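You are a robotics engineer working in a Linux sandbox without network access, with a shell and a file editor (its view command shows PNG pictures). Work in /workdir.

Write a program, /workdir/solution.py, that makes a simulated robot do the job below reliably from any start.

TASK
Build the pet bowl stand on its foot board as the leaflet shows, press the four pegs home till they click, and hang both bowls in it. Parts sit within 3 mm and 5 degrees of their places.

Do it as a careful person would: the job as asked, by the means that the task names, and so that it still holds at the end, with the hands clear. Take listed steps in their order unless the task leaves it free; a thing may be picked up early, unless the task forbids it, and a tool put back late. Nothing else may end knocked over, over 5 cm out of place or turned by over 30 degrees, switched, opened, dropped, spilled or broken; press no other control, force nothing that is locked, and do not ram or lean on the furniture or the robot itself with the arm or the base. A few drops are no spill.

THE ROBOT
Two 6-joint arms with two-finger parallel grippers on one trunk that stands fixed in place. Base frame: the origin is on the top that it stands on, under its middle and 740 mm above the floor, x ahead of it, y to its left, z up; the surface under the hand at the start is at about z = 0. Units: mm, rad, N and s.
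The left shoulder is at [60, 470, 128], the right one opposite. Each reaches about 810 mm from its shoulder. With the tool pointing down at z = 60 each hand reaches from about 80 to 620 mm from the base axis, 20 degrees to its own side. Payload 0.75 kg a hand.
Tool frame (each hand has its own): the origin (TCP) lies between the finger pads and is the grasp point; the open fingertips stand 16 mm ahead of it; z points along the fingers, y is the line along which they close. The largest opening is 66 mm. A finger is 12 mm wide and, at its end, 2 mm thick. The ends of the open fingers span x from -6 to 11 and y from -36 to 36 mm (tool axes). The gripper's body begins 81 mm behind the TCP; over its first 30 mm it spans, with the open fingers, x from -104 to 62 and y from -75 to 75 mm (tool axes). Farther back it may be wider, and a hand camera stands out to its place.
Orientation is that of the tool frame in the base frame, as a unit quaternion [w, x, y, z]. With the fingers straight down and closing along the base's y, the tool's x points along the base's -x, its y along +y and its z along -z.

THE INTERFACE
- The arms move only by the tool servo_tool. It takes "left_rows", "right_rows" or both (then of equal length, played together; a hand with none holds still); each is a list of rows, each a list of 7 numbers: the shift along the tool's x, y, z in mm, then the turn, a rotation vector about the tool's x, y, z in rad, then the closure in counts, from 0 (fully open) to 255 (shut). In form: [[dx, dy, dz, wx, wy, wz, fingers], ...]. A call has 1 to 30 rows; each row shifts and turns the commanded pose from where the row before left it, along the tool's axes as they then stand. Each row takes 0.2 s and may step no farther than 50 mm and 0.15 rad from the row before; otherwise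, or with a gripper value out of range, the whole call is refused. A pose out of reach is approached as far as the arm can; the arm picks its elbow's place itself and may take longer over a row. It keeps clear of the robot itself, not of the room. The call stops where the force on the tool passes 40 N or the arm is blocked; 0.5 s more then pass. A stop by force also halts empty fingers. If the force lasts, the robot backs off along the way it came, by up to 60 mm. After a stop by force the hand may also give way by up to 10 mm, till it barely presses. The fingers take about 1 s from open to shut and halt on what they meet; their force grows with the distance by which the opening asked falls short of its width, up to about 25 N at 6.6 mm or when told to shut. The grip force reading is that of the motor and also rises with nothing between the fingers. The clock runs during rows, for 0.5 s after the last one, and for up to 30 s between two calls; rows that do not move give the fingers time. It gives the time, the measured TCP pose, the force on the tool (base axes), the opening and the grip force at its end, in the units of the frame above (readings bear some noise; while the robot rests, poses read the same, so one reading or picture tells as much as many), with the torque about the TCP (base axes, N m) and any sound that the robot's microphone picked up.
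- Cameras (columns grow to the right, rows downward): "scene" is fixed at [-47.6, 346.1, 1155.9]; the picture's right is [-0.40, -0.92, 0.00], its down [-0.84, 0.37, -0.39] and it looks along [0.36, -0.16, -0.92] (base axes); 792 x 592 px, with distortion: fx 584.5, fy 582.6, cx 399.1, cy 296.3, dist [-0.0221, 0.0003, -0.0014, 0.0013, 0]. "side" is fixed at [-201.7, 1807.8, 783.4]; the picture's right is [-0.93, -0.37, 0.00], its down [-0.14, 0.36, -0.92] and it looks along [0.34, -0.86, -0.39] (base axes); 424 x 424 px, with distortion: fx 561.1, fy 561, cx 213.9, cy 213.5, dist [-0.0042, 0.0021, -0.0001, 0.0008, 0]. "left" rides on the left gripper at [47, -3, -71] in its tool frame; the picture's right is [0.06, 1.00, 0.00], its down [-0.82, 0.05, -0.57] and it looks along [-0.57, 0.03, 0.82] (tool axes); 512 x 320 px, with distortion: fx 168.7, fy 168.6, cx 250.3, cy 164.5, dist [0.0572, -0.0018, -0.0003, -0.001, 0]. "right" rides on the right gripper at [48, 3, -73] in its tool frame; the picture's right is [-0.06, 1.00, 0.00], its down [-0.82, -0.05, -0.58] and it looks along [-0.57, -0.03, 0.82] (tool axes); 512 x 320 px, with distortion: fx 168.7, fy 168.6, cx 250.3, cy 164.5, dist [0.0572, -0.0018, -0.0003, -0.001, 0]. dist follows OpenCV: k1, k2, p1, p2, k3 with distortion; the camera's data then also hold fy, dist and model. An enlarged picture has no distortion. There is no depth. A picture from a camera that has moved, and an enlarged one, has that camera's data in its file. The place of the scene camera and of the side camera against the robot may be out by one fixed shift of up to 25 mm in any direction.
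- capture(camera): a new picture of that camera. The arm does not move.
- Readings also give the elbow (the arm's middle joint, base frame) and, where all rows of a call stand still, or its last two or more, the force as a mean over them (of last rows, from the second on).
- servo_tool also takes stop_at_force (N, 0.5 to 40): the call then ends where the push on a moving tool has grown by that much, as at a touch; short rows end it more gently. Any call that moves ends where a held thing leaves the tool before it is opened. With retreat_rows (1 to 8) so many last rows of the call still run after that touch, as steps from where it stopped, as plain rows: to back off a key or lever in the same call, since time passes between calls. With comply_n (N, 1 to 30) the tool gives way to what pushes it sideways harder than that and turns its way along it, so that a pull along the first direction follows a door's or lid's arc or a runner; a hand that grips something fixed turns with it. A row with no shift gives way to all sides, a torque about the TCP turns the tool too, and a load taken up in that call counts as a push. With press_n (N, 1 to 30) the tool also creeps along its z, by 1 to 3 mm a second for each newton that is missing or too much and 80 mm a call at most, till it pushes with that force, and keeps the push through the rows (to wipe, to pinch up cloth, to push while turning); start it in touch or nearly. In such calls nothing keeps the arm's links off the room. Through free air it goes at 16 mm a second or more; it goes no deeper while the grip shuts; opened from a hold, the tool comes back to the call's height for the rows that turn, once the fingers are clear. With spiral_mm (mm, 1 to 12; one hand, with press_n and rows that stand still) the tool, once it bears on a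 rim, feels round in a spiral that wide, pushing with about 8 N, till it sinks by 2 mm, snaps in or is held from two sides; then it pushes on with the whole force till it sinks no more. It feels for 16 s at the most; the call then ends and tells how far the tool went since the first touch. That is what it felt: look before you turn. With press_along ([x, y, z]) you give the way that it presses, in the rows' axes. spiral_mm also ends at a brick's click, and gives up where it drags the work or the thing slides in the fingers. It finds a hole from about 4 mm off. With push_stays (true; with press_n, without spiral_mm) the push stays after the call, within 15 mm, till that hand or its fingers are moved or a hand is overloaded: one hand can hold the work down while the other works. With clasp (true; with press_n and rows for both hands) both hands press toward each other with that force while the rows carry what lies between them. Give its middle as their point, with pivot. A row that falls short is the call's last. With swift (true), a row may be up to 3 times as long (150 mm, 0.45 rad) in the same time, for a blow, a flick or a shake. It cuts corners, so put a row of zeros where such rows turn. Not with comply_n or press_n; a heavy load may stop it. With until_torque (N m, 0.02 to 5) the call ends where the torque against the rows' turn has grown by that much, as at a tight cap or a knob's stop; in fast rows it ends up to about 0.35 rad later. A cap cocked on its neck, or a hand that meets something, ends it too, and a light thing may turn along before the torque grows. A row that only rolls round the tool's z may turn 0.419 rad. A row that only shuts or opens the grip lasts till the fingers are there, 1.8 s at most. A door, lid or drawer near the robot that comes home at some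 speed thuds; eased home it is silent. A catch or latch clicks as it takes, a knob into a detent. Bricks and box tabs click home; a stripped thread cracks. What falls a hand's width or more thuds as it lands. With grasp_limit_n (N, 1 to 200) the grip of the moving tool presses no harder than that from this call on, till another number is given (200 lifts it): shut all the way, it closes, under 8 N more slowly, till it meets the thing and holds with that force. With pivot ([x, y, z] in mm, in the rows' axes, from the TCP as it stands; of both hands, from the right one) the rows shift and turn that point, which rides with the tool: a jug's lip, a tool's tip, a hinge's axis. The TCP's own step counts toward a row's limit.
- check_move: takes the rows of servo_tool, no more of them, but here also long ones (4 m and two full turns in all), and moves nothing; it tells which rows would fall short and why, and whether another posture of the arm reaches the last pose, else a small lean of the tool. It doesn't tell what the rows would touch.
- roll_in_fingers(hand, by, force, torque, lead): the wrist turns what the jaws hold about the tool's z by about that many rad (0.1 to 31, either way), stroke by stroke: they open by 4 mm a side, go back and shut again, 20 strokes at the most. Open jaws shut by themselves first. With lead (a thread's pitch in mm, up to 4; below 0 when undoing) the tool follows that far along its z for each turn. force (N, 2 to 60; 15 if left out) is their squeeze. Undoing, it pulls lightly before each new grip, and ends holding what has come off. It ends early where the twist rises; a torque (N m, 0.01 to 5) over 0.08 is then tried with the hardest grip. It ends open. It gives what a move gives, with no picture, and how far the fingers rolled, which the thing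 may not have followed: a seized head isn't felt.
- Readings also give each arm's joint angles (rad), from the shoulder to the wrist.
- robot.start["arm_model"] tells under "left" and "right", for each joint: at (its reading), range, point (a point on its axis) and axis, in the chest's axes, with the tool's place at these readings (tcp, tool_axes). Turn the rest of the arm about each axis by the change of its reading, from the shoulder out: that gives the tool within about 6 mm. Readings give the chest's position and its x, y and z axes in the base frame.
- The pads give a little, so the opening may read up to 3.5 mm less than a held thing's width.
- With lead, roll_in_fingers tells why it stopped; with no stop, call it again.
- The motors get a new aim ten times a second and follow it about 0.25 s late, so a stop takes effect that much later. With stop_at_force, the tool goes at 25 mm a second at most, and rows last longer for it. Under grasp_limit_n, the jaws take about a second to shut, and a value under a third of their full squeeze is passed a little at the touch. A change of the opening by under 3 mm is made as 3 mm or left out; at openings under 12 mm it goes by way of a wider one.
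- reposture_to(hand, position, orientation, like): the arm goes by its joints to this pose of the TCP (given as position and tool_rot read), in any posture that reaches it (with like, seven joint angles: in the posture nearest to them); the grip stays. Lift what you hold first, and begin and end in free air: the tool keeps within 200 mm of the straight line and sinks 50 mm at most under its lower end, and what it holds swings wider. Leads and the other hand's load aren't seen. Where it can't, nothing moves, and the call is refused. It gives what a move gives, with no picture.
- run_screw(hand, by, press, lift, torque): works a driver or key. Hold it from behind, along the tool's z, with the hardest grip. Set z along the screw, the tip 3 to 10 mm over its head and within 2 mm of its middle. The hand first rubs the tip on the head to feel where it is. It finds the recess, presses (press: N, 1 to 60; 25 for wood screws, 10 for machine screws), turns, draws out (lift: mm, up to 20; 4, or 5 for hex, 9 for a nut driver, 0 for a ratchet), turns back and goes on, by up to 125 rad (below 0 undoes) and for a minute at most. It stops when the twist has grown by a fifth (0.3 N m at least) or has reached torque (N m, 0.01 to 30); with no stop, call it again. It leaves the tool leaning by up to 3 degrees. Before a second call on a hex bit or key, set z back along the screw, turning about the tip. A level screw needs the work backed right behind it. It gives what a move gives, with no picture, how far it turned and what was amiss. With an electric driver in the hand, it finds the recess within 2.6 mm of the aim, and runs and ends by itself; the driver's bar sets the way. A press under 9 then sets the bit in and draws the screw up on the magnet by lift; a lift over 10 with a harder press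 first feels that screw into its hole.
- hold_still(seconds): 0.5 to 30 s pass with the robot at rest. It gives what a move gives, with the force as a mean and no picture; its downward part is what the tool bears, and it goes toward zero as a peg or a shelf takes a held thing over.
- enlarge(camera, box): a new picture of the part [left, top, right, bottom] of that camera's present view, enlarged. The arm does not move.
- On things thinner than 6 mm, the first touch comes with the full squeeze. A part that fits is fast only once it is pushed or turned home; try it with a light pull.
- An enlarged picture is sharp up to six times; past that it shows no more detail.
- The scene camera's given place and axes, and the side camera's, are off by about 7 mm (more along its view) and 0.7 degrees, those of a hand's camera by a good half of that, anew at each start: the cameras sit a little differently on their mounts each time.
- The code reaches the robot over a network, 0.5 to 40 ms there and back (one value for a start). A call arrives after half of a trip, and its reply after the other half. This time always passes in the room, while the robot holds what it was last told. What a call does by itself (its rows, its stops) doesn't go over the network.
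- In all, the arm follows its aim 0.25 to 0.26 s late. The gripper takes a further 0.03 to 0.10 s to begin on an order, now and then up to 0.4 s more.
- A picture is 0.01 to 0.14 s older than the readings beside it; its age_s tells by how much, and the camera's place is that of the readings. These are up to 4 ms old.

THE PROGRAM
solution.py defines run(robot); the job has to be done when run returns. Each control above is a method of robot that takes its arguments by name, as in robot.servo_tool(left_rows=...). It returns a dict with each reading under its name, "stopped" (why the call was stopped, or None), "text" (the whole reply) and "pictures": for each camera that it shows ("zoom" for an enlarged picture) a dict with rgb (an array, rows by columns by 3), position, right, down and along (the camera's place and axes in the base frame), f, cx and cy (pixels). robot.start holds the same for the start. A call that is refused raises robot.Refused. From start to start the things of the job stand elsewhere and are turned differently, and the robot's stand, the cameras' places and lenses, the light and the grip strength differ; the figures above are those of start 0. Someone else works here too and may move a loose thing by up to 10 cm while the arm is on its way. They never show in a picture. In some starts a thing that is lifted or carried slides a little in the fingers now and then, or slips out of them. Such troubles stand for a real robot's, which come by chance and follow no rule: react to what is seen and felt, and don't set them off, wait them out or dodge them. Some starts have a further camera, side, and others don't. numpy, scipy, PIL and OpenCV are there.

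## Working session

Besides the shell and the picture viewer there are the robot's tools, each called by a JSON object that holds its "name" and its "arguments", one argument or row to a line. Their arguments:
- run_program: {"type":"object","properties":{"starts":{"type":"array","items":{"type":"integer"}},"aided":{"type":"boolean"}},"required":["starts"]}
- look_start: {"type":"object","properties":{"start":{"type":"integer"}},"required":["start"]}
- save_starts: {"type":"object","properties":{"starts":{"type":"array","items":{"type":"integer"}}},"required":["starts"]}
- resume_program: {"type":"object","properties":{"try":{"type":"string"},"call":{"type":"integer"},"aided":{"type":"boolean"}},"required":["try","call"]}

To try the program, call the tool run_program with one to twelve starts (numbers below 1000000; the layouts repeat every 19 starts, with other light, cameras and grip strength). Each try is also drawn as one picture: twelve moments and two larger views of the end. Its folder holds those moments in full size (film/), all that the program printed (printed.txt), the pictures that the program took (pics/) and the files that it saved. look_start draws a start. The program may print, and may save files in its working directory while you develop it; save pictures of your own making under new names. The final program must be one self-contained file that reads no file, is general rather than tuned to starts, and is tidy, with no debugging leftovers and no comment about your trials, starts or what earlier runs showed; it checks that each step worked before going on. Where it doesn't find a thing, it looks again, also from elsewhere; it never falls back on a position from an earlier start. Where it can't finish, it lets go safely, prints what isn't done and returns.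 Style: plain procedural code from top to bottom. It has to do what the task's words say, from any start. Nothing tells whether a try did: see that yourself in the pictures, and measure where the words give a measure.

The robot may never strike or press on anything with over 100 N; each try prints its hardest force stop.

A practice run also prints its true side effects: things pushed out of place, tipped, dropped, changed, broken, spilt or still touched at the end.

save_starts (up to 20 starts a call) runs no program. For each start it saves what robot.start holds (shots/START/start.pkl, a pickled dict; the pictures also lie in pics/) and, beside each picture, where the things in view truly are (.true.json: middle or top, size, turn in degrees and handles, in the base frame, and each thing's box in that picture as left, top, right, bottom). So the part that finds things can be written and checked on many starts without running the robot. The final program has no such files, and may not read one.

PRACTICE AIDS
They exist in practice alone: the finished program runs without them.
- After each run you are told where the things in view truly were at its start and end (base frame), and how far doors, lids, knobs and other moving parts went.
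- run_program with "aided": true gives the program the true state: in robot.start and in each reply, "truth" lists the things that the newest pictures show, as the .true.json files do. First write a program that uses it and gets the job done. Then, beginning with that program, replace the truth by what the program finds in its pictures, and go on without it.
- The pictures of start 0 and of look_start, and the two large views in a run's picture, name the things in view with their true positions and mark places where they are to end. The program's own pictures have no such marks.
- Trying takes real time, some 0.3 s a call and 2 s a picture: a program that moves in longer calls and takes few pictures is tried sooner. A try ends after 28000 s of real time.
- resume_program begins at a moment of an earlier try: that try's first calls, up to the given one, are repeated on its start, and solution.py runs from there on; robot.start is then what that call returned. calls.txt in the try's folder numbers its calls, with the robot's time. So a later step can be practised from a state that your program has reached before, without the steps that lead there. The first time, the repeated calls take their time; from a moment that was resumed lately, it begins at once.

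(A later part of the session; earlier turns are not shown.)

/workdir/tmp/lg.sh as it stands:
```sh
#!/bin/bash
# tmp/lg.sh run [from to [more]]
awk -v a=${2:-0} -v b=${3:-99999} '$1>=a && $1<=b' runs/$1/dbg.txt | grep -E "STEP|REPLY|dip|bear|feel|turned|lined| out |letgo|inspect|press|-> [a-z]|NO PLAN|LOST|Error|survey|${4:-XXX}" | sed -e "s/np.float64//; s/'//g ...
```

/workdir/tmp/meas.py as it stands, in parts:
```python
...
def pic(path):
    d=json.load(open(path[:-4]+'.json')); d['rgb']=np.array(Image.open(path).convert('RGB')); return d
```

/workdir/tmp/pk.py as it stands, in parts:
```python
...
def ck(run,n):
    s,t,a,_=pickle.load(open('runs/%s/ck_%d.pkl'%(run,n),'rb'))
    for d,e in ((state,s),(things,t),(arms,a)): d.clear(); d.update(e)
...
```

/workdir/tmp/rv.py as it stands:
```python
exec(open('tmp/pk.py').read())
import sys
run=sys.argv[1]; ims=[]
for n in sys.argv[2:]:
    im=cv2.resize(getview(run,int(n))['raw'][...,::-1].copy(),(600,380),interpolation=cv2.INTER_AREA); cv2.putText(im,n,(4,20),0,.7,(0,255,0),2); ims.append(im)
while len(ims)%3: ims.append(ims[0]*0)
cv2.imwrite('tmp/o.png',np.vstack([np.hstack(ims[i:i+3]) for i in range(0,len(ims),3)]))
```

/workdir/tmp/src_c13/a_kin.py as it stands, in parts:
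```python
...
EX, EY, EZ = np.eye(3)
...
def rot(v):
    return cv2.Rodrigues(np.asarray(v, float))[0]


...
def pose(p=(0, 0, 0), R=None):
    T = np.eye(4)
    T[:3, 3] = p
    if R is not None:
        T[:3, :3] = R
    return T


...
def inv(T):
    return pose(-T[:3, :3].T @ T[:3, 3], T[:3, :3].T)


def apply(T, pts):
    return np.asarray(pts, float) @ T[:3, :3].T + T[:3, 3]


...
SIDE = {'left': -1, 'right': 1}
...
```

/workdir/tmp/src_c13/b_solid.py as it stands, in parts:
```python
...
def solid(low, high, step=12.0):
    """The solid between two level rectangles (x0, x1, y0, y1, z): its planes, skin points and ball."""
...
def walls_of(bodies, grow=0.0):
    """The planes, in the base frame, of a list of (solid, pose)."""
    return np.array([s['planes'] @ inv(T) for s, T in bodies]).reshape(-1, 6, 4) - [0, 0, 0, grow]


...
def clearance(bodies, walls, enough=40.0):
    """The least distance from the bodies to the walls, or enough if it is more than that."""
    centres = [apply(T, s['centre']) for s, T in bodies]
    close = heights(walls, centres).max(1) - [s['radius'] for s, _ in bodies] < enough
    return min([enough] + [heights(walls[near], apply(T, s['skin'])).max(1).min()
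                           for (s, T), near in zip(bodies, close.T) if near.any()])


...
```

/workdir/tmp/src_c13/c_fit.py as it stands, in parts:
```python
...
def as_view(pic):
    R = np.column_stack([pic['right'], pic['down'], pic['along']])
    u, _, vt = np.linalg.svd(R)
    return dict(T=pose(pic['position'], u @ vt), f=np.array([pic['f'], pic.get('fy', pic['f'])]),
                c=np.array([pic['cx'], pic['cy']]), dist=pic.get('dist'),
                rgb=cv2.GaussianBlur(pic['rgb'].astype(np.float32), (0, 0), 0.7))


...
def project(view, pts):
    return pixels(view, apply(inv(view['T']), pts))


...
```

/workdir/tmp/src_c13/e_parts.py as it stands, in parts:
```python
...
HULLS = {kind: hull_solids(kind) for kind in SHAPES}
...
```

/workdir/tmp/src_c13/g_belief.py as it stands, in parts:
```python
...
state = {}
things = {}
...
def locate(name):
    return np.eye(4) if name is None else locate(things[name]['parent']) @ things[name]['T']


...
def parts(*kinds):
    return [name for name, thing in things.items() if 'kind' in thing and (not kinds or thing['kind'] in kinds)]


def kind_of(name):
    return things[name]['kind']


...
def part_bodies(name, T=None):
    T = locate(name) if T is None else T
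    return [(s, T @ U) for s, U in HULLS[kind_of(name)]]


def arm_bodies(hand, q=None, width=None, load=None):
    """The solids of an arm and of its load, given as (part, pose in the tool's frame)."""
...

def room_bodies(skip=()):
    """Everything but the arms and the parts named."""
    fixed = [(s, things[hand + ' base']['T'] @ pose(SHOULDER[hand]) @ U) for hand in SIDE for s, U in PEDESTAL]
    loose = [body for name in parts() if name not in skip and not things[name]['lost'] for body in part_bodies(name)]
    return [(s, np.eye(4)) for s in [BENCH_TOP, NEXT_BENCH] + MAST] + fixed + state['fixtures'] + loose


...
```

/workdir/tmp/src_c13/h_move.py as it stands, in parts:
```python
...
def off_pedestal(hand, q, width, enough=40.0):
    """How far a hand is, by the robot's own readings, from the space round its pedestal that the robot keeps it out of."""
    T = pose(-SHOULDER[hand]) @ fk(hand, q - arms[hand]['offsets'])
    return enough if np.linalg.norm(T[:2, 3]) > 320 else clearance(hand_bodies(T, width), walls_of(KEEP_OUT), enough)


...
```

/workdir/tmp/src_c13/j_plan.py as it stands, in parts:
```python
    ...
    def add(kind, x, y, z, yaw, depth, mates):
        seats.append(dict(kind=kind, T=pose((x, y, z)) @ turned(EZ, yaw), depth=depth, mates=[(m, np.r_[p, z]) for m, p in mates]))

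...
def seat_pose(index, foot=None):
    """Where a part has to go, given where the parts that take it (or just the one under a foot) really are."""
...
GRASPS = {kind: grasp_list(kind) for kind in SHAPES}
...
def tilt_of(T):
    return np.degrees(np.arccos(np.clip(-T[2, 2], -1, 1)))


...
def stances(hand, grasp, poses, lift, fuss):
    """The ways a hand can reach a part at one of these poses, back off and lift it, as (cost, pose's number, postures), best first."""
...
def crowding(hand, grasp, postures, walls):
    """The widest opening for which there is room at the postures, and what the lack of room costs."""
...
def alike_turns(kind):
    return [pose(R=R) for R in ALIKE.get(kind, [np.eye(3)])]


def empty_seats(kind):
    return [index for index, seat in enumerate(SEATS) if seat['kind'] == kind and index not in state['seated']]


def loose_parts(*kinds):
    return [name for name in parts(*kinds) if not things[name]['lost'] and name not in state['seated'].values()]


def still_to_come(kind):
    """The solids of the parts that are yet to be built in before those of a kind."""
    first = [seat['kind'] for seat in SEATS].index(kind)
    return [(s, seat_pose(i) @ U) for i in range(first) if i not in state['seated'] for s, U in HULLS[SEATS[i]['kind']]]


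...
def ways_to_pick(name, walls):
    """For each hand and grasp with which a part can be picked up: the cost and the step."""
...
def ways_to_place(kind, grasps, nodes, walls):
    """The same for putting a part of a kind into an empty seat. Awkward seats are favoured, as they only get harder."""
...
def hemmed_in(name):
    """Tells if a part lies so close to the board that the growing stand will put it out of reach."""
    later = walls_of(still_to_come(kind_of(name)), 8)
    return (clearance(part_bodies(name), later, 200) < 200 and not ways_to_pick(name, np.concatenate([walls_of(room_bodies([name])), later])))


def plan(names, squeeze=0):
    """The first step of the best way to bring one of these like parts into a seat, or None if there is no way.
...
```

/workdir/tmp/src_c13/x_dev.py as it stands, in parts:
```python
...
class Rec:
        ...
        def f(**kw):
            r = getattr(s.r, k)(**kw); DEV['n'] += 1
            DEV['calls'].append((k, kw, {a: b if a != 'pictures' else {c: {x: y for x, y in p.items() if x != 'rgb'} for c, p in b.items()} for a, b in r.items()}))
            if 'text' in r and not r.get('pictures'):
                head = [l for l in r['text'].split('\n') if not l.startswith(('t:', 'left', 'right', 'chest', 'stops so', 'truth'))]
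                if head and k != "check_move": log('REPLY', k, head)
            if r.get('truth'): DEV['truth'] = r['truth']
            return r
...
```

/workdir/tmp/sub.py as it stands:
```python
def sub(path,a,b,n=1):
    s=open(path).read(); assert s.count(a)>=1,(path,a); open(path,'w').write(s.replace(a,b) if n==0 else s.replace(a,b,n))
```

```bash
cd /workdir && cat src/i_map.py
```

```text
# ---------------------------------------------------------------- the survey, and getting to know the arms

WOOD = ['top', 'leg', 'long rail', 'end rail', 'cross rail']
AT_REST = (1e3, 1e3, 0.15), (0.1, 0.1, 1e3)


def begin(robot):
    """Sets up the filter from the first readings."""
    for table in (state, things, arms):
        table.clear()
    lenses = {camera: as_view(robot.start['pictures'][camera]) for camera in ('scene', 'left', 'right')}
    state.update(robot=robot, reply=robot.start, cov=np.zeros((0, 0)), lens=lenses, fixtures=[], seated={0: 'board'}, mishaps={}, clicks=0)
    for lens in lenses.values():
        lens['grey'] = bench_colour(lens)
    hang('scene camera', None, lenses['scene']['T'], doubt((14, 14, 18), 0.8))
    for hand in SIDE:
        q = read_joints(robot.start, hand)
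        T, mount = fk(hand, q), inv(fk(hand, q)) @ lenses[hand]['T']
        arms[hand] = dict(q=q, offsets=np.zeros(6), mount=mount, width=robot.start[hand + '_gripper_width'], closure=0, aim=T, adrift=True,
                          lag=LAG_MEAN.copy(), **{'lag cov': np.array([np.diag(s ** 2) for s in LAG_SPREAD])})
        hang(hand + ' base', None, np.eye(4), spread(np.eye(4), (6, 6, 3), (0.15, 0.15, 0.4), pose(SHOULDER[hand])))
        hang(hand + ' arm', hand + ' base', T, np.diag(np.radians([0.01, 0.4, 0.5, 2.2, 2.2, 2.2]) ** 2))
        hang(hand, hand + ' arm', np.eye(4), WOBBLE)
        hang(hand + ' camera', hand, mount, doubt((3.2, 3.2, 5.5), 0.5))
        hang(hand + ' fingers', hand, np.eye(4), doubt(0.01, 0.01))
    note_reply(robot.start)


def bench_picture():
    """The whole bench from the scene camera, put together from enlarged pictures."""
    lens = dict(state['lens']['scene'], T=locate('scene camera'))
    uv = project(lens, BENCH_GRID)
    uv, size = uv[in_picture(lens, uv)], np.array(lens['rgb'].shape[1::-1]) / 2.4
    lo, hi = uv.min(0), np.maximum(uv.max(0), uv.min(0) + size)
    starts = [np.linspace(a, b - s, int(np.ceil((b - a) / (s - 12)))) for a, b, s in zip(lo, hi, size)]
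    boxes = [np.r_[c, c + size] for c in map(np.array, itertools.product(*starts)) if ((uv > c) & (uv < c + size)).all(1).any()]
    tiles = [as_view(state['robot'].enlarge(camera='scene', box=[int(v) for v in b])['pictures']['zoom']) for b in boxes]
    return dict(stitch(tiles), T=lens['T'], frame='scene camera', grey=lens['grey'])


def level_of(base):
    return corners_of(base)[:, 2].max() if base else 0.0


def unexplained(view, base=None):
    """The pixels of the bench, or of a part that others may lie on, that no known part covers."""
    area = np.zeros(view['rgb'].shape[:2], np.uint8)
    paint(area, view, corners_of(base, 30) if base else BENCH_GRID, 1)
    for name in parts():
        if not things[name]['lost'] and level_of(name) > level_of(base) + 3:
            paint(area, view, hull_points(kind_of(name), locate(name)), 0)
    for body, T in state['fixtures']:
        paint(area, view, apply(T, body['skin']), 0)
    return area


def missing(kind):
    """The names of a kind's parts whose place is not known."""
    names = [f'{kind} {i + 1}' if SHAPES[kind]['count'] > 1 else kind for i in range(SHAPES[kind]['count'])]
    return [name for name in names if name not in things or things[name]['lost']]


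def enter(view, kind, T, rest):
    """Enters a part found at T, where it must lie as rest does but for a level shift and turn."""
    name, camera = missing(kind)[0], locate(view['frame'])
    cov = spread(T, (1, 1, 30), 1e-3, facing(T[:3, 3], T[:3, 3] - camera[:3, 3], EY)) + spread(T, 1e-3, (2, 2, 1))
    hang(name, view['frame'], inv(camera) @ T, cov, kind=kind, lost=False, lead=0.0, handled=0)
    rehang(name, None, 0)
    turn = (T @ inv(rest))[:3, :3]
    level = pose(T[:3, 3] * [1, 1, 0], rot(EZ * np.arctan2(turn[1, 0] - turn[0, 1], turn[0, 0] + turn[1, 1]))) @ rest
    expect(name, None, level, spread(level, *AT_REST) + (kind == 'peg') * doubt(0.3, 2))
    observe(view, name)
    return name


def settle_twin(view, name):
    """Turns a part's frame so that its slots or its notch agree with the pictures so far; tells if it had to."""
    view['T'], shape, walls = locate(view['frame']), SHAPES[kind_of(name)], screens(view, name)
    poses = [locate(name) @ pose(R=R) for R in shape['twins']]
    scores = np.array([edge_support(view, shape, T, walls) if kind_of(name) == 'leg' else notch_support(view, T, walls) for T in poses])
    scores[0] += things[name]['lead']
    turn_frame(name, pose(R=shape['twins'][scores.argmax()]))
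    things[name]['lead'] = np.diff(np.sort(scores))[-1]
    return scores.argmax() > 0


def turn_frame(name, turn):
    at, A = things[name]['at'], adjoint(inv(turn))
    things[name]['T'] = things[name]['T'] @ turn
    state['cov'][at] = A @ state['cov'][at]
    state['cov'][:, at] = state['cov'][:, at] @ A.T


def find_standing_pegs(view):
    """Pegs in their holder show as dark heads over its holes."""
    view['T'] = locate(view['frame'])
    T, ring = locate('holder'), np.array(ring_points(EZ * 20, 6.5, (0, 90)))[:, :3]
    bare = np.median(sample(view['rgb'], project(view, apply(T, [(x, 0, 10) for x in (-80, -44, 0, 44, 80)]))), 0)
    for x, y in HOLDER_HOLES:
        U = pose(apply(T, (x, y, 0)) * [1, 1, 0] + EZ * 25)
        head = np.median(sample(view['rgb'], project(view, apply(U, ring))), 0)
        known = any(gap(locate(name), U)[0] < 10 for name in parts('peg') if not things[name]['lost'])
        if head[1] < 0.65 * bare[1] and missing('peg') and not known:
            enter(view, 'peg', U, pose(EZ * 25))


def gather(view, kinds, base=None):
    """Enters the missing parts of these kinds that a picture from above shows lying on the bench, or on a part."""
    kinds = [kind for kind in kinds if missing(kind)]
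    if kinds:
        view.update(T=locate(view['frame']), backdrop=None)
        loose = min(1.0, np.trace(relative(view['frame'], None)[2][3:5, 3:5]) / np.radians(1) ** 2)
        for hit in find_parts(view, kinds, unexplained(view, base), level_of(base), loose):
            bodies = [(s, hit['T'] @ U) for s, U in HULLS[hit['kind']]]
            if missing(hit['kind']) and (not base or clearance(bodies, walls_of(room_bodies())) > -5):
                name = enter(view, hit['kind'], locate(view['frame']) @ hit['seen'], hit['rest'])
                if 'twins' in SHAPES[hit['kind']]:
                    close = take_picture('scene', corners_of(name, 5))
                    observe(close, name)
                    settle_twin(close, name)


def stand_shape():
    """Once rails hide the board's edges, the stand is known by the wooden parts built in, as one shape."""
    built = [SEATS[index] for index in state['seated'] if SEATS[index]['kind'] in WOOD]
    if len(built) > 4:
        spans = [np.sort(apply(seat['T'], np.outer((-1, 1), SHAPES[seat['kind']]['half'])).round(1), 0) for seat in built]
        return dict(block_shape([span.clip((-999, -999, 12)).T.ravel() for span in spans]), material='pine', half=SHAPES['board']['half'])


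def survey(posture=PARKED):
    """With the arms out of the way, checks the stand and the loose parts and looks for those that are missing."""
    withdraw(posture)
    view = bench_picture()
    for name in parts():
        if name == 'board':
            recheck(view, name, spread(locate(name), (50, 50, 0), (0, 0, 12)), stand_shape())
        elif not things[name]['lost'] and things[name]['parent'] is None and observe(view, name) is False:
            things[name]['lost'] = True
    for kinds in (['board'], ['holder'], WOOD, ['bowl']):
        gather(view, kinds)
    if not missing('holder'):
        find_standing_pegs(view)
    gather(view, ['peg'])
    state['fixtures'] = state['fixtures'] or find_leaflet(view, unexplained(view))
    return view


def note_ground():
    """Where the bench ends is not known, but it is under the robot, under the parts as they first lie, and between them."""
    points = np.vstack(list(SHOULDER.values()) + [corners_of(name) for name in parts()])
    state['ground'] = cv2.convexHull(points[:, :2].astype(np.float32))


def viewpoint(hand, target, distance, avoid=()):
    """A posture from which a hand's camera sees a point clear of the fingers, unlike the postures to avoid."""
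    rng, walls, best = np.random.default_rng(len(avoid)), obstacles(hand), None
    mount = things[hand + ' camera']['T'][:3, 3]
    for _ in range(300):
        toward = unit(target - SHOULDER[hand])
        T = facing((0, 0, 0), toward * rng.uniform(0, 1.2) - EZ + rng.normal(0, 0.45, 3), rng.normal(size=3))
        T[:3, 3] = target - T[:3, :3] @ (mount + unit([-0.15, 0, 1]) * distance * rng.uniform(0.9, 1.4))
        q = solve(hand, T, margin=0.2)
        if q is None or abs(q[3]) > 1.6 or T[2, 3] < 130 or T[2, 2] > -0.5:
            continue
        unlike = min([np.linalg.norm((q - other)[3:]) for other in avoid], default=0)
        cost = np.abs(q - joints(hand)).max() + np.linalg.norm(T[:3, 3] - target) / 200 - 2 * min(unlike, 1.3)
        if (best is None or cost < best[0]) and room_at(hand, q, walls, 66, load_of(hand)) > 30:
            best = cost, q
    return None if best is None else best[1]


def calibrate(hand):
    """Learns how a hand's camera sits, from its fingers, and how the arm misreads, from known parts; tells if that worked."""
    postures, good = [], 0
    own = sorted(parts(*WOOD), key=lambda name: np.linalg.norm(locate(name)[:3, 3] - SHOULDER[hand] - [250, 150 * SIDE[hand], 0]))
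    for name in ['board', 'board'] + own[:1] + ['board'] * 3:
        q = viewpoint(hand, locate(name)[:3, 3], 260, postures)
        if q is None or travel(hand, q):
            continue
        postures.append(q)
        view = take_picture(hand)
        if np.trace(relative(hand + ' camera', hand)[2][:3, :3]) > 0.5:
            for width in (14, 34):
                shape = finger_shape(grip(hand, width))
                observe(dict(take_picture(hand), open=view['rgb']), hand + ' fingers', shape, 0.75)
            grip(hand, 66)
        if observe(view, name, least=0.7):
            good += 1
            for other in nearby(hand, 5):
                if other != name:
                    observe(view, other, least=0.7)
        if good == 3:
            break
    withdraw(RESTING, [hand])
    return good >= 2
```

```bash
cd /workdir && sed -n 80,326p src/j_plan.py
```

```text
        for pitch in (0, 20, 42, 60, 80, 100, 120):
            grasps += [dict(g, T=g['T'] @ pose(-2.4 * EZ), cost=0.25 * end_on(apply(g['T'], HAND_CAMERA['centre'])))
                       for g in pinches((0, 0, 14.5), -EZ, EY, 18, (pitch, -pitch) if pitch else (0,)) if g['T'][1, 1] > 0]
    elif kind == 'bowl':
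        lean = rot(EY * np.radians(31))
        grasps = [dict(g, roll=0.75) for g in pinches((50.7, 0, 6.1), -lean @ EZ, lean @ EX, 9, (0, -14, 14, -26, 26))]
    hull = walls_of(HULLS[kind])
    return [g for g in grasps if clearance(hand_bodies(g['T'], 66)[8:], hull) > 6]


GRASPS = {kind: grasp_list(kind) for kind in SHAPES}


# ---------------------------------------------------------------- planning a part's way into its seat

STANDOFF = 65


def backed(T, distance):
    return T @ pose(-EZ * distance)


def raised(T, height):
    return pose(EZ * height) @ T


def tilt_of(T):
    return np.degrees(np.arccos(np.clip(-T[2, 2], -1, 1)))


def strain(q):
    """How awkward a posture is: stretched out, or with the wrist straight, folded or wrung."""
    return (3 * max(0, 0.95 - q[2]) + 2 * max(0, 0.7 - q[4]) + 3 * max(0, q[4] - 1.85)
            + 0.5 * max(0, abs(q[3]) - 0.8) + 0.2 * max(0, abs(q[5]) - 2))


def stances(hand, grasp, poses, lift, fuss):
    """The ways a hand can reach a part at one of these poses, back off and lift it, as (cost, pose's number, postures), best first."""
    found = []
    for i, P in enumerate(poses):
        T = P @ grasp['T']
        q = solve(hand, T) if tilt_of(T) < 53 and abs(T[2, 1]) < grasp['roll'] else None
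        others = [] if q is None else [solve(hand, U, q, 0.07) for U in (backed(T, STANDOFF), raised(T, lift))]
        if others and all(o is not None and np.abs(o - q).max() < 0.8 for o in others):
            cost = grasp['cost'] + fuss * (tilt_of(T) / 45) ** 2 + 2 * T[2, 1] ** 2 + max(map(strain, [q] + others))
            found.append((cost, i, [q] + others))
    return sorted(found, key=lambda f: f[0])


def crowding(hand, grasp, postures, walls):
    """The widest opening for which there is room at the postures, and what the lack of room costs."""
    bodies = [arm_bodies(hand, q, 66) for q in postures]
    body = min(clearance(b[1:2] + b[10:], walls, 22) for b in bodies)
    for extra in (28, 18, 11) if body > 7 else ():
        opening = min(66, grasp.get('span', grasp['width']) + extra)
        fingers = arm_bodies(hand, postures[0], opening)[2:10]
        tips, sides = clearance(fingers, walls, 8), clearance([(s, raised(T, 5)) for s, T in fingers], walls, 8)
        if tips > 0.3 and sides > min(4, extra / 5) and min(off_pedestal(hand, q, opening) for q in postures) > 3:
            return opening, (22 - body) / 20 + (28 - extra) / 30
    return None, np.inf


def best_stance(hand, grasp, poses, lift, fuss, walls):
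    """The least costly stance for which there is room: (cost, pose's number, opening), or None."""
    best = None
    for cost, i, postures in stances(hand, grasp, poses, lift, fuss)[:12]:
        if best is None or cost < best[0]:
            opening, more = crowding(hand, grasp, postures, walls)
            if opening and (best is None or cost + more < best[0]):
                best = cost + more, i, opening
    return best


def meeting(name, giver, held_by, taken_by, walls):
    """The cost of passing a part from one hand to the other, and its pose for that."""
    G = {giver: held_by['T'], OTHER[giver]: taken_by['T']}
    wide = [min(66, g['width'] + 24) for g in (held_by, taken_by)]
    room = min(clearance(hand_bodies(backed(held_by['T'], a), wide[0] if a else held_by['width']),
                         walls_of(hand_bodies(backed(taken_by['T'], b), wide[1])), 18) for a, b in ((0, 0), (0, 30), (5, 0), (30, 0)))
    across, down = G['right'][:3, 2] - G['left'][:3, 2], G['right'][:3, 2] + G['left'][:3, 2]
    if room < 8 or np.linalg.norm(across) < 0.5:
        return np.inf, None
    middle = (G['left'][:3, 3] + G['right'][:3, 3]) / 2
    centred, found = inv(facing(middle, -down + 1e-3 * G['left'][:3, 0], across)), []
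    for x, y, z, pitch, roll in itertools.product((270, 350), (0, -70, 70), (220, 290), (0, -30, 25), (0, -20, 20)):
        M = pose((x, y, z)) @ turned(EY, pitch) @ turned(EX, roll) @ centred
        qs = [(hand, solve(hand, backed(M @ G[hand], d), None, 0.15)) for hand in SIDE for d in (0, STANDOFF)]
        if all(q is not None for _, q in qs) and all(np.abs(qs[k][1] - qs[k + 1][1]).max() < 0.8 for k in (0, 2)):
            found.append((sum(strain(q) for _, q in qs) / 2 + z / 1000 + abs(pitch) / 300 + abs(roll) / 200, M, qs))
    for cost, M, qs in sorted(found, key=lambda f: f[0])[:25]:
        apart = clearance(arm_bodies(*qs[0], 66)[:2], walls_of(arm_bodies(*qs[2], 66)))
        if apart > 30 and clearance(part_bodies(name, M), walls) > 30 and all(room_at(hand, q, walls, 66) > 30 for hand, q in qs):
            return 0.8 + cost + (18 - room) / 15, M
    return np.inf, None


def over_ground(name, T):
    """Tells if a part at T is over what is known to be bench."""
    footprint = apply(T @ inv(locate(name)), corners_of(name))[:, :2]
    return all(cv2.pointPolygonTest(state['ground'], (float(x), float(y)), True) > -15 for x, y in footprint)


def free_spots(name, walls):
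    """Poses in which a part could be put down on the bench, well clear of the rest."""
    rng, shape, spots = np.random.default_rng(len(state['mishaps'])), SHAPES[kind_of(name)], []
    rests = [rest @ pose(R=R) for rest in shape['rests'] for R in shape.get('twins', [np.eye(3)])]
    for x, y, yaw in rng.uniform((130, -380, 0), (540, 600, 360), (3000, 3)):
        M = pose((x, y, 0)) @ turned(EZ, yaw) @ rests[len(spots) % len(rests)]
        if len(spots) < 200 + 40 * len(rests) and over_ground(name, M) and clearance(part_bodies(name, M), walls[1:], 30) >= 30:
            spots.append(M)
    return spots


def alike_turns(kind):
    return [pose(R=R) for R in ALIKE.get(kind, [np.eye(3)])]


def empty_seats(kind):
    return [index for index, seat in enumerate(SEATS) if seat['kind'] == kind and index not in state['seated']]


def loose_parts(*kinds):
    return [name for name in parts(*kinds) if not things[name]['lost'] and name not in state['seated'].values()]


def still_to_come(kind):
    """The solids of the parts that are yet to be built in before those of a kind."""
    first = [seat['kind'] for seat in SEATS].index(kind)
    return [(s, seat_pose(i) @ U) for i in range(first) if i not in state['seated'] for s, U in HULLS[SEATS[i]['kind']]]


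def shunned(*key):
    return state['mishaps'].get(key, 0)


def tipped(kind, grasp):
    """A grasp leant over about a bar's length, to come at it past something; the shutting fingers roll the bar square to them."""
    G, thickness, found = backed(grasp['T'], 3.5), np.sum(np.sort(SHAPES[kind]['half'])[:2]) * 2 - grasp['width'], []
    for lean in np.radians((12, -12, 22, -22)):
        roll = pose(R=rot(lean * (EZ if kind == 'leg' else EX)))
        found.append(dict(grasp, T=roll @ G, rolls=inv(G) @ roll @ G, span=grasp['width'] * np.cos(lean) + thickness * abs(np.sin(lean)),
                          cost=grasp['cost'] + 0.7 + abs(lean)))
    return found


def ways_to_pick(name, walls):
    """For each hand and grasp with which a part can be picked up: the cost and the step."""
    kind, found = kind_of(name), {}
    turns, cramped = alike_turns(kind), kind in BARS and clearance(part_bodies(name), walls[1:], 70) < 70
    for hand, (g, square) in itertools.product(SIDE, enumerate(GRASPS[kind])):
        near = np.linalg.norm((locate(name)[:3, 3] - SHOULDER[hand])[:2]) < 260
        for grasp in [square] + (tipped(kind, square) if cramped and near else []):
            best = best_stance(hand, grasp, [locate(name) @ S for S in turns], 50, 0.4, walls)
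            if best:
                found[hand, g] = best[0] + shunned(name, hand, g) + shunned(name), dict(
                    do='pick', hand=hand, name=name, grasp=dict(grasp, T=turns[best[1]] @ grasp['T']), opening=best[2], blame=(name, hand, g))
                break
    return found


def ways_to_place(kind, grasps, nodes, walls):
    """The same for putting a part of a kind into an empty seat. Awkward seats are favoured, as they only get harder."""
    found, turns = {}, alike_turns(kind)
    for index in empty_seats(kind):
        poses = [raised(seat_pose(index), LET_GO_ABOVE.get(kind, 0)) @ S for S in turns]
        options = {node: best_stance(node[0], grasps[node[1]], poses, SEATS[index]['depth'] + 30, 1.5, walls) for node in nodes}
        options = {node: best for node, best in options.items() if best}
        for node, (cost, i, opening) in options.items():
            cost += shunned(index, node[0]) - 1.5 * min(options.values())[0]
            if node not in found or cost < found[node][0]:
                found[node] = cost, dict(do='place', hand=node[0], seat=index, turn=inv(turns[i]), opening=opening, blame=(index, node[0]))
    return found


def hemmed_in(name):
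    """Tells if a part lies so close to the board that the growing stand will put it out of reach."""
    later = walls_of(still_to_come(kind_of(name)), 8)
    return (clearance(part_bodies(name), later, 200) < 200 and not ways_to_pick(name, np.concatenate([walls_of(room_bodies([name])), later])))


def plan(names, squeeze=0):
    """The first step of the best way to bring one of these like parts into a seat, or None if there is no way.

    A way is a chain of (hand, grasp), linked by passing the part on or by putting it down. A part whose turn has not
    come yet is only put down where it will be easy to get. With squeeze, the hands may come so much closer to things."""
    name, kind = names[0], kind_of(names[0])
    grasps, turns, holder, later = list(GRASPS[kind]), alike_turns(kind), things[name]['parent'], still_to_come(kind)

    def around(skip, more=()):
        walls = walls_of(room_bodies(skip) + list(more), -squeeze)
        walls[0, :, 3] -= 0.8 * squeeze
        return walls

    room = around([name] if holder or len(names) == 1 else [], later)
    nodes, starts = list(itertools.product(SIDE, range(len(grasps)))), {}
    if holder:
        grasps.append(dict(grasps[0], T=inv(things[name]['T']), width=arms[holder]['width'], cost=0))
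        starts[holder, len(grasps) - 1] = 0, None
    for other in () if holder else names:
        for node, option in ways_to_pick(other, around([other])).items():
            starts[node] = min(option, starts.get(node, option), key=lambda o: o[0])
    ends = ways_to_place(kind, grasps, nodes + list(starts) * bool(holder), room)
    spots = functools.cache(lambda: free_spots(name, room))

    @functools.cache
    def on_bench(node):
        found = {}
        for cost, i, postures in stances(node[0], grasps[node[1]], [M @ S for M in spots() for S in turns], 50, 0.4):
            found.setdefault(i // len(turns), (cost, i % len(turns), postures))
        return found

    @functools.cache
    def room_on_bench(node, i):
        return crowding(node[0], grasps[node[1]], on_bench(node)[i][2], room)

    @functools.cache
    def link(a, b):
        options = [(np.inf, None)]
        for S in turns if a[0] != b[0] and kind in BARS and not later else ():
            taken_by = dict(grasps[b[1]], T=S @ grasps[b[1]]['T'])
            cost, M = meeting(name, a[0], grasps[a[1]], taken_by, room)
            options.append((cost, dict(do='pass', hand=a[0], at=M, grasp=taken_by, blame=(kind, b))))
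        shared = sorted(on_bench(a).keys() & on_bench(b).keys(), key=lambda i: on_bench(a)[i][0] + on_bench(b)[i][0])
        for i in shared[:20]:
            cost = 0.8 + on_bench(a)[i][0] + on_bench(b)[i][0]
            if cost < min(option[0] for option in options) and room_on_bench(a, i)[0]:
                options.append((cost + room_on_bench(a, i)[1] + room_on_bench(b, i)[1], dict(
                    do='put down', hand=a[0], at=spots()[i] @ turns[on_bench(a)[i][1]], opening=room_on_bench(a, i)[0], blame=(kind, b))))
        cost, step = min(options, key=lambda option: option[0])
        return cost + shunned(kind, b) + 0.4 * things[name]['handled'], step

    best = min([(starts[a][0] + ends[a][0], [a]) for a in starts if a in ends and not later], default=(np.inf, None))
    chains = [(starts[a][0] + ends[b][0] + 1.0, [a, b]) for a in starts for b in ends if a != b or later]
    for relay in (False, True):
        if relay:
            chains = [(starts[a][0] + ends[b][0] + grasps[m[1]]['cost'] + 2.0, [a, m, b]) for a in starts for b in ends for m in nodes]
        before = link.cache_info().currsize
        for bound, chain in sorted(chains, key=lambda c: c[0]):
            if bound >= best[0] or link.cache_info().currsize - before > (40 if best[1] else 500):
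                break
            cost = starts[chain[0]][0] + ends[chain[-1]][0]
            for a, b in zip(chain, chain[1:]):
                cost += link(a, b)[0] if cost < best[0] else 0
            if cost < best[0]:
                best = cost, chain
    cost, chain = best
    return chain and dict(starts[chain[0]][1] or (link(*chain[:2]) if len(chain) > 1 else ends[chain[0]])[1], cost=cost, chain=chain)
```

```bash
cd /workdir && cat > tmp/t2.py <<'EOF'
exec(open('tmp/pk.py').read())
for n in (71,128,1258):
    ck('043_start263',n); name='peg 1'
    later=walls_of(still_to_come('peg'),8) if n<1000 else np.zeros((0,)+walls_of(room_bodies()).shape[1:])
    print(n,locate(name)[:3,3],locate('board')[:3,3],things['left base']['T'][:3,3],things['right base']['T'][:3,3], state['seated'].keys() if n>1000 else '')
    for sq in (0,3,6):
        w=ways_to_pick(name,np.concatenate([walls_of(room_bodies([name]),-sq),later])); print('  ',sq,{k:round(v[0],2) for k,v in w.items()})
print([ (i,round(tilt_of(g['T']))) for i,g in enumerate(GRASPS['peg'])])
print(ways_to_place('peg',GRASPS['peg'],list(itertools.product(SIDE,range(len(GRASPS['peg'])))),walls_of(room_bodies([name]))).keys())
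for hand in SIDE:
  for g,gr in enumerate(GRASPS['peg']):
    st=stances(hand,gr,[locate(name)@S for S in alike_turns('peg')],50,.4)
    if st:
        walls=walls_of(room_bodies([name])); r=[]
        for c,i,ps in st:
            b=[arm_bodies(hand,q,66) for q in ps]; r.append((round(min(clearance(x[1:2],walls,22) for x in b)),round(min(clearance(x[10:],walls,22) for x in b))))
        print(hand,g,r)
EOF
python3 tmp/t2.py
```

```text
71 [561.83  72.6   24.9 ] [325.39 105.65  11.7 ] [-6.17  0.03  0.31] [-6.35 -4.46  0.23] 
   0 {('left', 2): np.float64(2.49)}
   3 {('left', 2): np.float64(1.97), ('left', 4): np.float64(1.6)}
   6 {('left', 1): np.float64(2.52), ('left', 2): np.float64(1.49), ('left', 4): np.float64(1.6)}
128 [563.03  72.1   24.9 ] [326.71 105.5   11.63] [-5.31 -0.73  1.16] [-6.31 -4.21  1.87] 
   0 {('left', 2): np.float64(2.75)}
   3 {('left', 2): np.float64(2.04), ('left', 4): np.float64(2.17)}
   6 {('left', 1): np.float64(2.58), ('left', 2): np.float64(1.86), ('left', 4): np.float64(1.61)}
1258 [575.48  69.46  24.92] [339.25 104.82  11.84] [-2.62 -1.74  1.26] [ 4.04 -2.66  2.01] dict_keys([0, 4, 3, 1, 2, 6, 5, 8, 7, 9, 10, 11, 12, 13])
   0 {}
   3 {}
   6 {}
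[(0, 0), (1, 20), (2, 20), (3, 42), (4, 42), (5, 60), (6, 60), (7, 80), (8, 80), (9, 100), (10, 100), (11, 120), (12, 120)]
dict_keys([('left', 0), ('left', 1), ('left', 2), ('left', 3), ('left', 4)])
left 1 [(22, 1), (22, -6)]
left 2 [(22, 3), (22, 0), (22, -9), (22, -1)]
left 3 [(22, -20), (22, -7), (22, -7), (22, 1), (22, -42), (22, -6), (22, -7), (22, -6)]
left 4 [(22, -19), (22, -4), (22, -3), (22, 3), (22, -39), (22, -2), (22, 1), (22, 15)]
```

```bash
cd /workdir && cat > tmp/t2.py <<'EOF'
exec(open('tmp/pk.py').read())
ck('043_start263',1258); name='peg 1'; hand='left'
others=[n for n in parts() if n!=name]
for g in (1,2,3,4):
    gr=GRASPS['peg'][g]
    for c,i,ps in stances(hand,gr,[locate(name)@S for S in alike_turns('peg')],50,.4):
        b=[arm_bodies(hand,q,66) for q in ps]; f=arm_bodies(hand,ps[0],29)[2:10]
        d={n:min(clearance(x[10:],walls_of(part_bodies(n)),22) for x in b) for n in others}; e={n:clearance(f,walls_of(part_bodies(n)),22) for n in others}
        n=min(d,key=d.get); m=min(e,key=e.get)
        if d[n]>-3: print(g,i,'%.1f'%c,n,round(d[n]),m,round(e[m]),crowding(hand,gr,ps,walls_of(room_bodies([name]))),[round(off_pedestal(hand,q,29)) for q in ps], round(clearance(f,walls_of(room_bodies([name])),22)))
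print(state['fixtures'] and [(T[:3,3].round(),s['skin'].min(0).round(),s['skin'].max(0).round()) for s,T in state['fixtures']], locate('holder')[:3,3])
EOF
python3 tmp/t2.py; python3 tmp/rv.py 043_start263 1261 1262 1263 2>&1 | tail -1
```

```text
1 11 1.5 top 1 holder 14 (None, inf) [40, 40, 40] -9
1 8 1.5 board 22 holder 14 (None, inf) [40, 40, 40] -15
2 21 1.0 board 22 holder 14 (None, inf) [40, 40, 40] -14
2 22 1.1 board 22 holder 14 (None, inf) [40, 40, 40] -12
2 20 1.3 board 22 holder 14 (None, inf) [40, 40, 40] -15
2 23 1.3 board 22 holder 14 (None, inf) [40, 40, 40] -9
3 7 0.6 board 22 holder 13 (None, inf) [40, 40, 40] -16
3 8 0.9 top 1 holder 13 (None, inf) [40, 40, 40] -14
3 6 1.0 board 22 holder 13 (None, inf) [40, 40, 40] -25
4 19 0.3 board 22 holder 13 (None, inf) [40, 40, 40] -16
4 20 0.6 top 20 holder 13 (None, inf) [40, 40, 40] -14
4 18 0.7 board 22 holder 13 (None, inf) [40, 40, 40] -22
4 1 0.8 top -2 holder 13 (None, inf) [40, 40, 40] -9
4 22 0.9 top 1 holder 13 (None, inf) [40, 40, 40] -11
4 21 0.9 top 15 holder 13 (None, inf) [40, 40, 40] -13
[(array([559., 106.,   0.]), array([  -4., -213.,    0.]), array([180., 213., 262.]))] [575.64  92.68  10.06]
```

```bash
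cd /workdir && grep -n "fixtures" src/*.py tmp/*.py | cut -c1-170; sed -n '/^def find_leaflet/,$p' src/f_find.py; tmp/lg.sh 043_start263 0 1000 | grep -B40 "does not go in" | grep -E "STEP|lined| out |not go" | cut -c1-110 | tail -24
```

```text
src/g_belief.py:139:    return [(s, np.eye(4)) for s in [BENCH_TOP, NEXT_BENCH] + MAST] + fixed + state['fixtures'] + loose
src/i_map.py:14:    state.update(robot=robot, reply=robot.start, cov=np.zeros((0, 0)), lens=lenses, fixtures=[], seated={0: 'board'}, mishaps={}, clicks=0)
src/i_map.py:54:    for body, T in state['fixtures']:
src/i_map.py:147:    state['fixtures'] = state['fixtures'] or find_leaflet(view, unexplained(view))
tmp/ed1.py:177:    state['fixtures'] = state['fixtures'] or find_leaflet(view, unexplained(view))
tmp/sim.py:24:    note_ground(); state['fixtures']=find_leaflet(v,unexplained(v))
tmp/t14.py:3:names=['bench','post','next']+['ped']*20+['leaf']*len(state['fixtures'])+[m for m in parts() for _ in part_bodies(m)]
tmp/t2.py:11:print(state['fixtures'] and [(T[:3,3].round(),s['skin'].min(0).round(),s['skin'].max(0).round()) for s,T in state['fixtures']], locate('holder')[:3,3])
def find_leaflet(view, area):
    """The leaflet as an obstacle: it rises from the longest straight front edge of white paper on the bench."""
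    xs, ys = np.arange(380, 740, 2.0), np.arange(-450, 750, 4.0)
    uv = project(view, np.stack(np.broadcast_arrays(xs[None], ys[:, None], 0.0), -1))
    rgb, free = sample(view['rgb'], uv), (sample(area, uv) > 0) & in_picture(view, uv)
    light, tint = rgb.min(2), np.abs(chroma(rgb) - view['grey']).max(2)
    step = np.minimum(light[:, 6:-1], light[:, 7:]) / (np.maximum(light[:, :-7], light[:, 2:-5]) + 5)
    edge = (step > 1.3) & (tint[:, 6:-1] < 0.15) & free[:, 6:-1] & free[:, 2:-5] & (light[:, 6:-1] > 1.15 * np.median(light[free]))
    row, column = np.nonzero(edge & ~np.roll(edge, 1, 1))
    pts, best = np.c_[xs[column] + 11, ys[row]], None
    for slope, x in itertools.product(np.arange(-0.3, 0.3, 0.01), np.arange(380, 760, 3)):
        on = pts[np.abs(pts[:, 0] - x - slope * pts[:, 1]) < 3.5]
        if len(on) > 50:
            counts = np.searchsorted(on[:, 1], on[:, 1] + 440) - np.arange(len(on))
            on = on[counts.argmax():][:counts.max()]
            score = min(len(on), 90) - 0.15 * on[:, 0].mean()
            if len(on) > 50 and (best is None or score > best[0]):
                best = score, on
    if best is None:
        return []
    slope, x = np.polyfit(best[1][:, 1], best[1][:, 0], 1)
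    y = (best[1][0, 1] + best[1][-1, 1]) / 2
    return [(solid((-4, 180, -213, 213, 0), (135, 180, -213, 213, 262), 2000), pose((x + slope * y, y, 0), rot(-EZ * np.arctan(slope))))]
590 721 STEP pick left end rail 1 42 [(left, 0)] -0.0 cpu 1
600 735 STEP place left 8 40.7 [(left, 60)] 0.0 cpu 0
618 753 lined 54.0 tilt 5 [[-3.1 0.3 42.5] [-2.7 -0.3 31.8]] [ 0.1 5.7 -0.3]
622 756 out [1 1] 1 [[-1.8 0.1 30.3] [-1.0 -0.7 25.7]] [-1. 2.6 -0.4]
637 767 lined 54.0 tilt 6 [[-2.7 1.4 40.9] [-2.8 0.9 32.1]] [-0.9 4.8 -0.2]
641 770 out [1 1] 0 [[-3.2 4.6 30.8] [-3.1 3.8 26.3]] [-2. 2.4 -0.4]
649 775 lined 54.0 tilt 8 [[-2.1 -2.0 41.6] [-2.5 -0.9 32.1]] [-1. 5.1 0.6]
653 778 out [1 1] 1 [[-3.3 -1.1 29.5] [-3.4 -0.2 27.2]] [-2.1 1.2 0.5]
661 782 lined 54.0 tilt 11 [[-3.6 -0.2 39.7] [-3.9 1.1 30.3]] [-0.7 5.1 0.7]
664 784 out [1 1] 1 [[-3.6 -1.3 28.5] [-3.5 0.6 27.3]] [-1.2 0.7 1. ]
671 788 lined 54.0 tilt 14 [[-4.2 -2.1 41.9] [-4.6 -1.7 32.1]] [-0.2 5.3 0.2]
674 790 out [1 0] 0 [[-3.9 -1.6 31.0] [-4.2 -1.2 23.6]] [-1.1 4. 0.3]
683 794 lined -54.0 tilt 13 [[1.4 -0.4 30.5] [1.2 -1.4 22.9]] [-0.7 4.1 -0.5]
687 798 out [1 0] 1 [[-1.1 0.5 27.2] [-1.7 -0.6 15.8]] [-1.2 6.1 -0.5]
696 802 lined -54.0 tilt 11 [[1.9 0.2 30.5] [1.1 0.5 21.8]] [-0.4 4.6 0.1]
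700 805 out [1 0] 0 [[-1.1 0.9 27.4] [-2.0 1.0 16.9]] [-0.9 5.5 0.1]
707 808 lined -54.0 tilt 10 [[1.9 -1.1 31.0] [1.0 -0.1 21.5]] [-0.4 5. 0.5]
711 812 out [1 0] 0 [[-1.3 0.1 27.3] [-2.4 1.0 17.9]] [-1. 5. 0.5]
721 818 lined -54.0 tilt 8 [[2.2 1.2 31.0] [1.4 1.0 23.0]] [-1.1 4.3 -0.1]
725 821 out [1 0] 1 [[0.2 1.7 26.9] [-0.8 1.0 16.4]] [-1.7 5.6 -0.2]
733 825 lined -54.0 tilt 7 [[1.9 -1.9 31.3] [1.0 -0.7 21.7]] [-0.6 5.1 0.6]
737 828 out [1 0] 1 [[-2.0 -0.5 27.1] [-3.1 0.2 14.8]] [-1.2 6.5 0.4]
737 828 insert_rail left end rail 1 8 -> does not go in cpu 9.5
738 830 place . -> does not go in cpu 10.6
```

```bash
cd /workdir && cat > tmp/e.py <<'EOF'
from sub import sub
sub('src/g_belief.py',"+ fixed + state['fixtures'] + loose","+ fixed + fixtures() + loose")
sub('src/g_belief.py','''def room_bodies(skip=()):''','''def fixtures():
    """The leaflet's solid. It is kept in the frame of the camera that saw it, so that it follows what is learnt of that camera."""
    return [(s, locate('scene camera') @ T) for s, T in state['fixtures']]


def room_bodies(skip=()):''')
sub('src/i_map.py',"    for body, T in state['fixtures']:","    for body, T in fixtures():")
sub('src/f_find.py','''    """The leaflet as an obstacle: it rises''','''    """The leaflet as an obstacle, in the camera's frame: it rises''')
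sub('src/f_find.py','''    return [(solid((-4, 180, -213, 213, 0), (135, 180, -213, 213, 262), 2000), pose((x + slope * y, y, 0), rot(-EZ * np.arctan(slope))))]''',
'''    foot = pose((x + slope * y, y, 0), rot(-EZ * np.arctan(slope)))
    return [(solid((-4, 180, -213, 213, 0), (135, 180, -213, 213, 262), 2000), inv(view['T']) @ foot)]''')
EOF
PYTHONPATH=tmp python3 tmp/e.py
cat >> tmp/pk.py <<'EOF'
_ck=ck
def ck(run,n):
    """checkpoints before run 044 hold the leaflet in the room's frame"""
    if int(run[:3])<44:
        _ck(run,min(int(f.split('_')[-1][:-4]) for f in glob.glob('runs/%s/ck_*.pkl'%run))); C=inv(locate('scene camera'))
    _ck(run,n)
    if int(run[:3])<44: state['fixtures']=[(s,C@T) for s,T in state['fixtures']]
EOF
cat > tmp/t2.py <<'EOF'
exec(open('tmp/pk.py').read())
ck('043_start263',1258); print(fixtures()[0][1][:3,3], {k:v for k,v in plan(['peg 1']).items() if k in('do','cost','chain')})
done=set()
for d in sorted(glob.glob('runs/04[3]_*')+glob.glob('runs/038_*'),reverse=True):
    run=d[5:]; k=int(run[9:])%19
    if k in done: continue
    done.add(k); ck(run,min(int(f.split('_')[-1][:-4]) for f in glob.glob(d+'/ck_*.pkl'))); out=[]
    for name in loose_parts('long rail', 'end rail', 'cross rail', 'peg', 'bowl'):
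        kind=kind_of(name); a=hemmed_in(name)
        later=walls_of(still_to_come(kind)+[(s,seat_pose(i)@U) for i in empty_seats(kind) for s,U in HULLS[kind]],8)
        b=clearance(part_bodies(name), later, 200) < 200 and not ways_to_pick(name, np.concatenate([walls_of(room_bodies([name])), later]))
        if a or b: out.append(name+('' if a else ' NEW'))
    print(k,out)
EOF
time python3 tmp/t2.py
```

```text
[573.41 103.37   2.44] {'do': 'pick', 'cost': np.float64(2.4852594851987035), 'chain': [('left', 2)]}
18 ['peg 4']
17 ['long rail 2 NEW']
16 ['long rail 2 NEW', 'peg 2', 'peg 3', 'peg 4']
15 []
14 ['long rail 2 NEW']
10 ['long rail 1 NEW']
9 []
7 []
6 []
5 ['long rail 2 NEW', 'end rail 2', 'peg 3']
4 ['long rail 1 NEW']
2 ['long rail 2 NEW']
13 ['long rail 1 NEW']
12 ['long rail 2 NEW']
11 ['long rail 1']
8 ['peg 2']
3 ['long rail 1 NEW']
1 []
0 []
real	0m15.496s
user	0m15.531s
sys	0m0.124s
```

```bash
cd /workdir && cat > tmp/t2.py <<'EOF'
exec(open('tmp/pk.py').read())
ck('043_start263',71); ims=[]
for f in ('scene','side'):
    p='runs/043_start263/pics/000_%s.png'%f
    if not glob.glob(p): continue
    v=as_view(pic(p)); im=cv2.imread(p); K=2.2 if f=='scene' else 2.4
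    if f=='scene': v['T']=locate('scene camera')
    im=cv2.resize(im,None,fx=K,fy=K,interpolation=cv2.INTER_CUBIC); T=fixtures()[0][1]
    P=apply(T,np.array([(-4,-213,0),(-4,213,0),(135,213,262),(135,-213,262)])); cv2.polylines(im,[((project(v,P)+.5)*K).astype(np.int32)],True,(0,0,255),1)
    c=(project(v,T[:3,3]+[40,0,60])*K).astype(int); ims.append(cv2.getRectSubPix(im,(800,620),(float(c[0]),float(c[1]))))
cv2.imwrite('tmp/o.png',np.hstack(ims))
EOF
python3 tmp/t2.py
```

```text
(no output)
```

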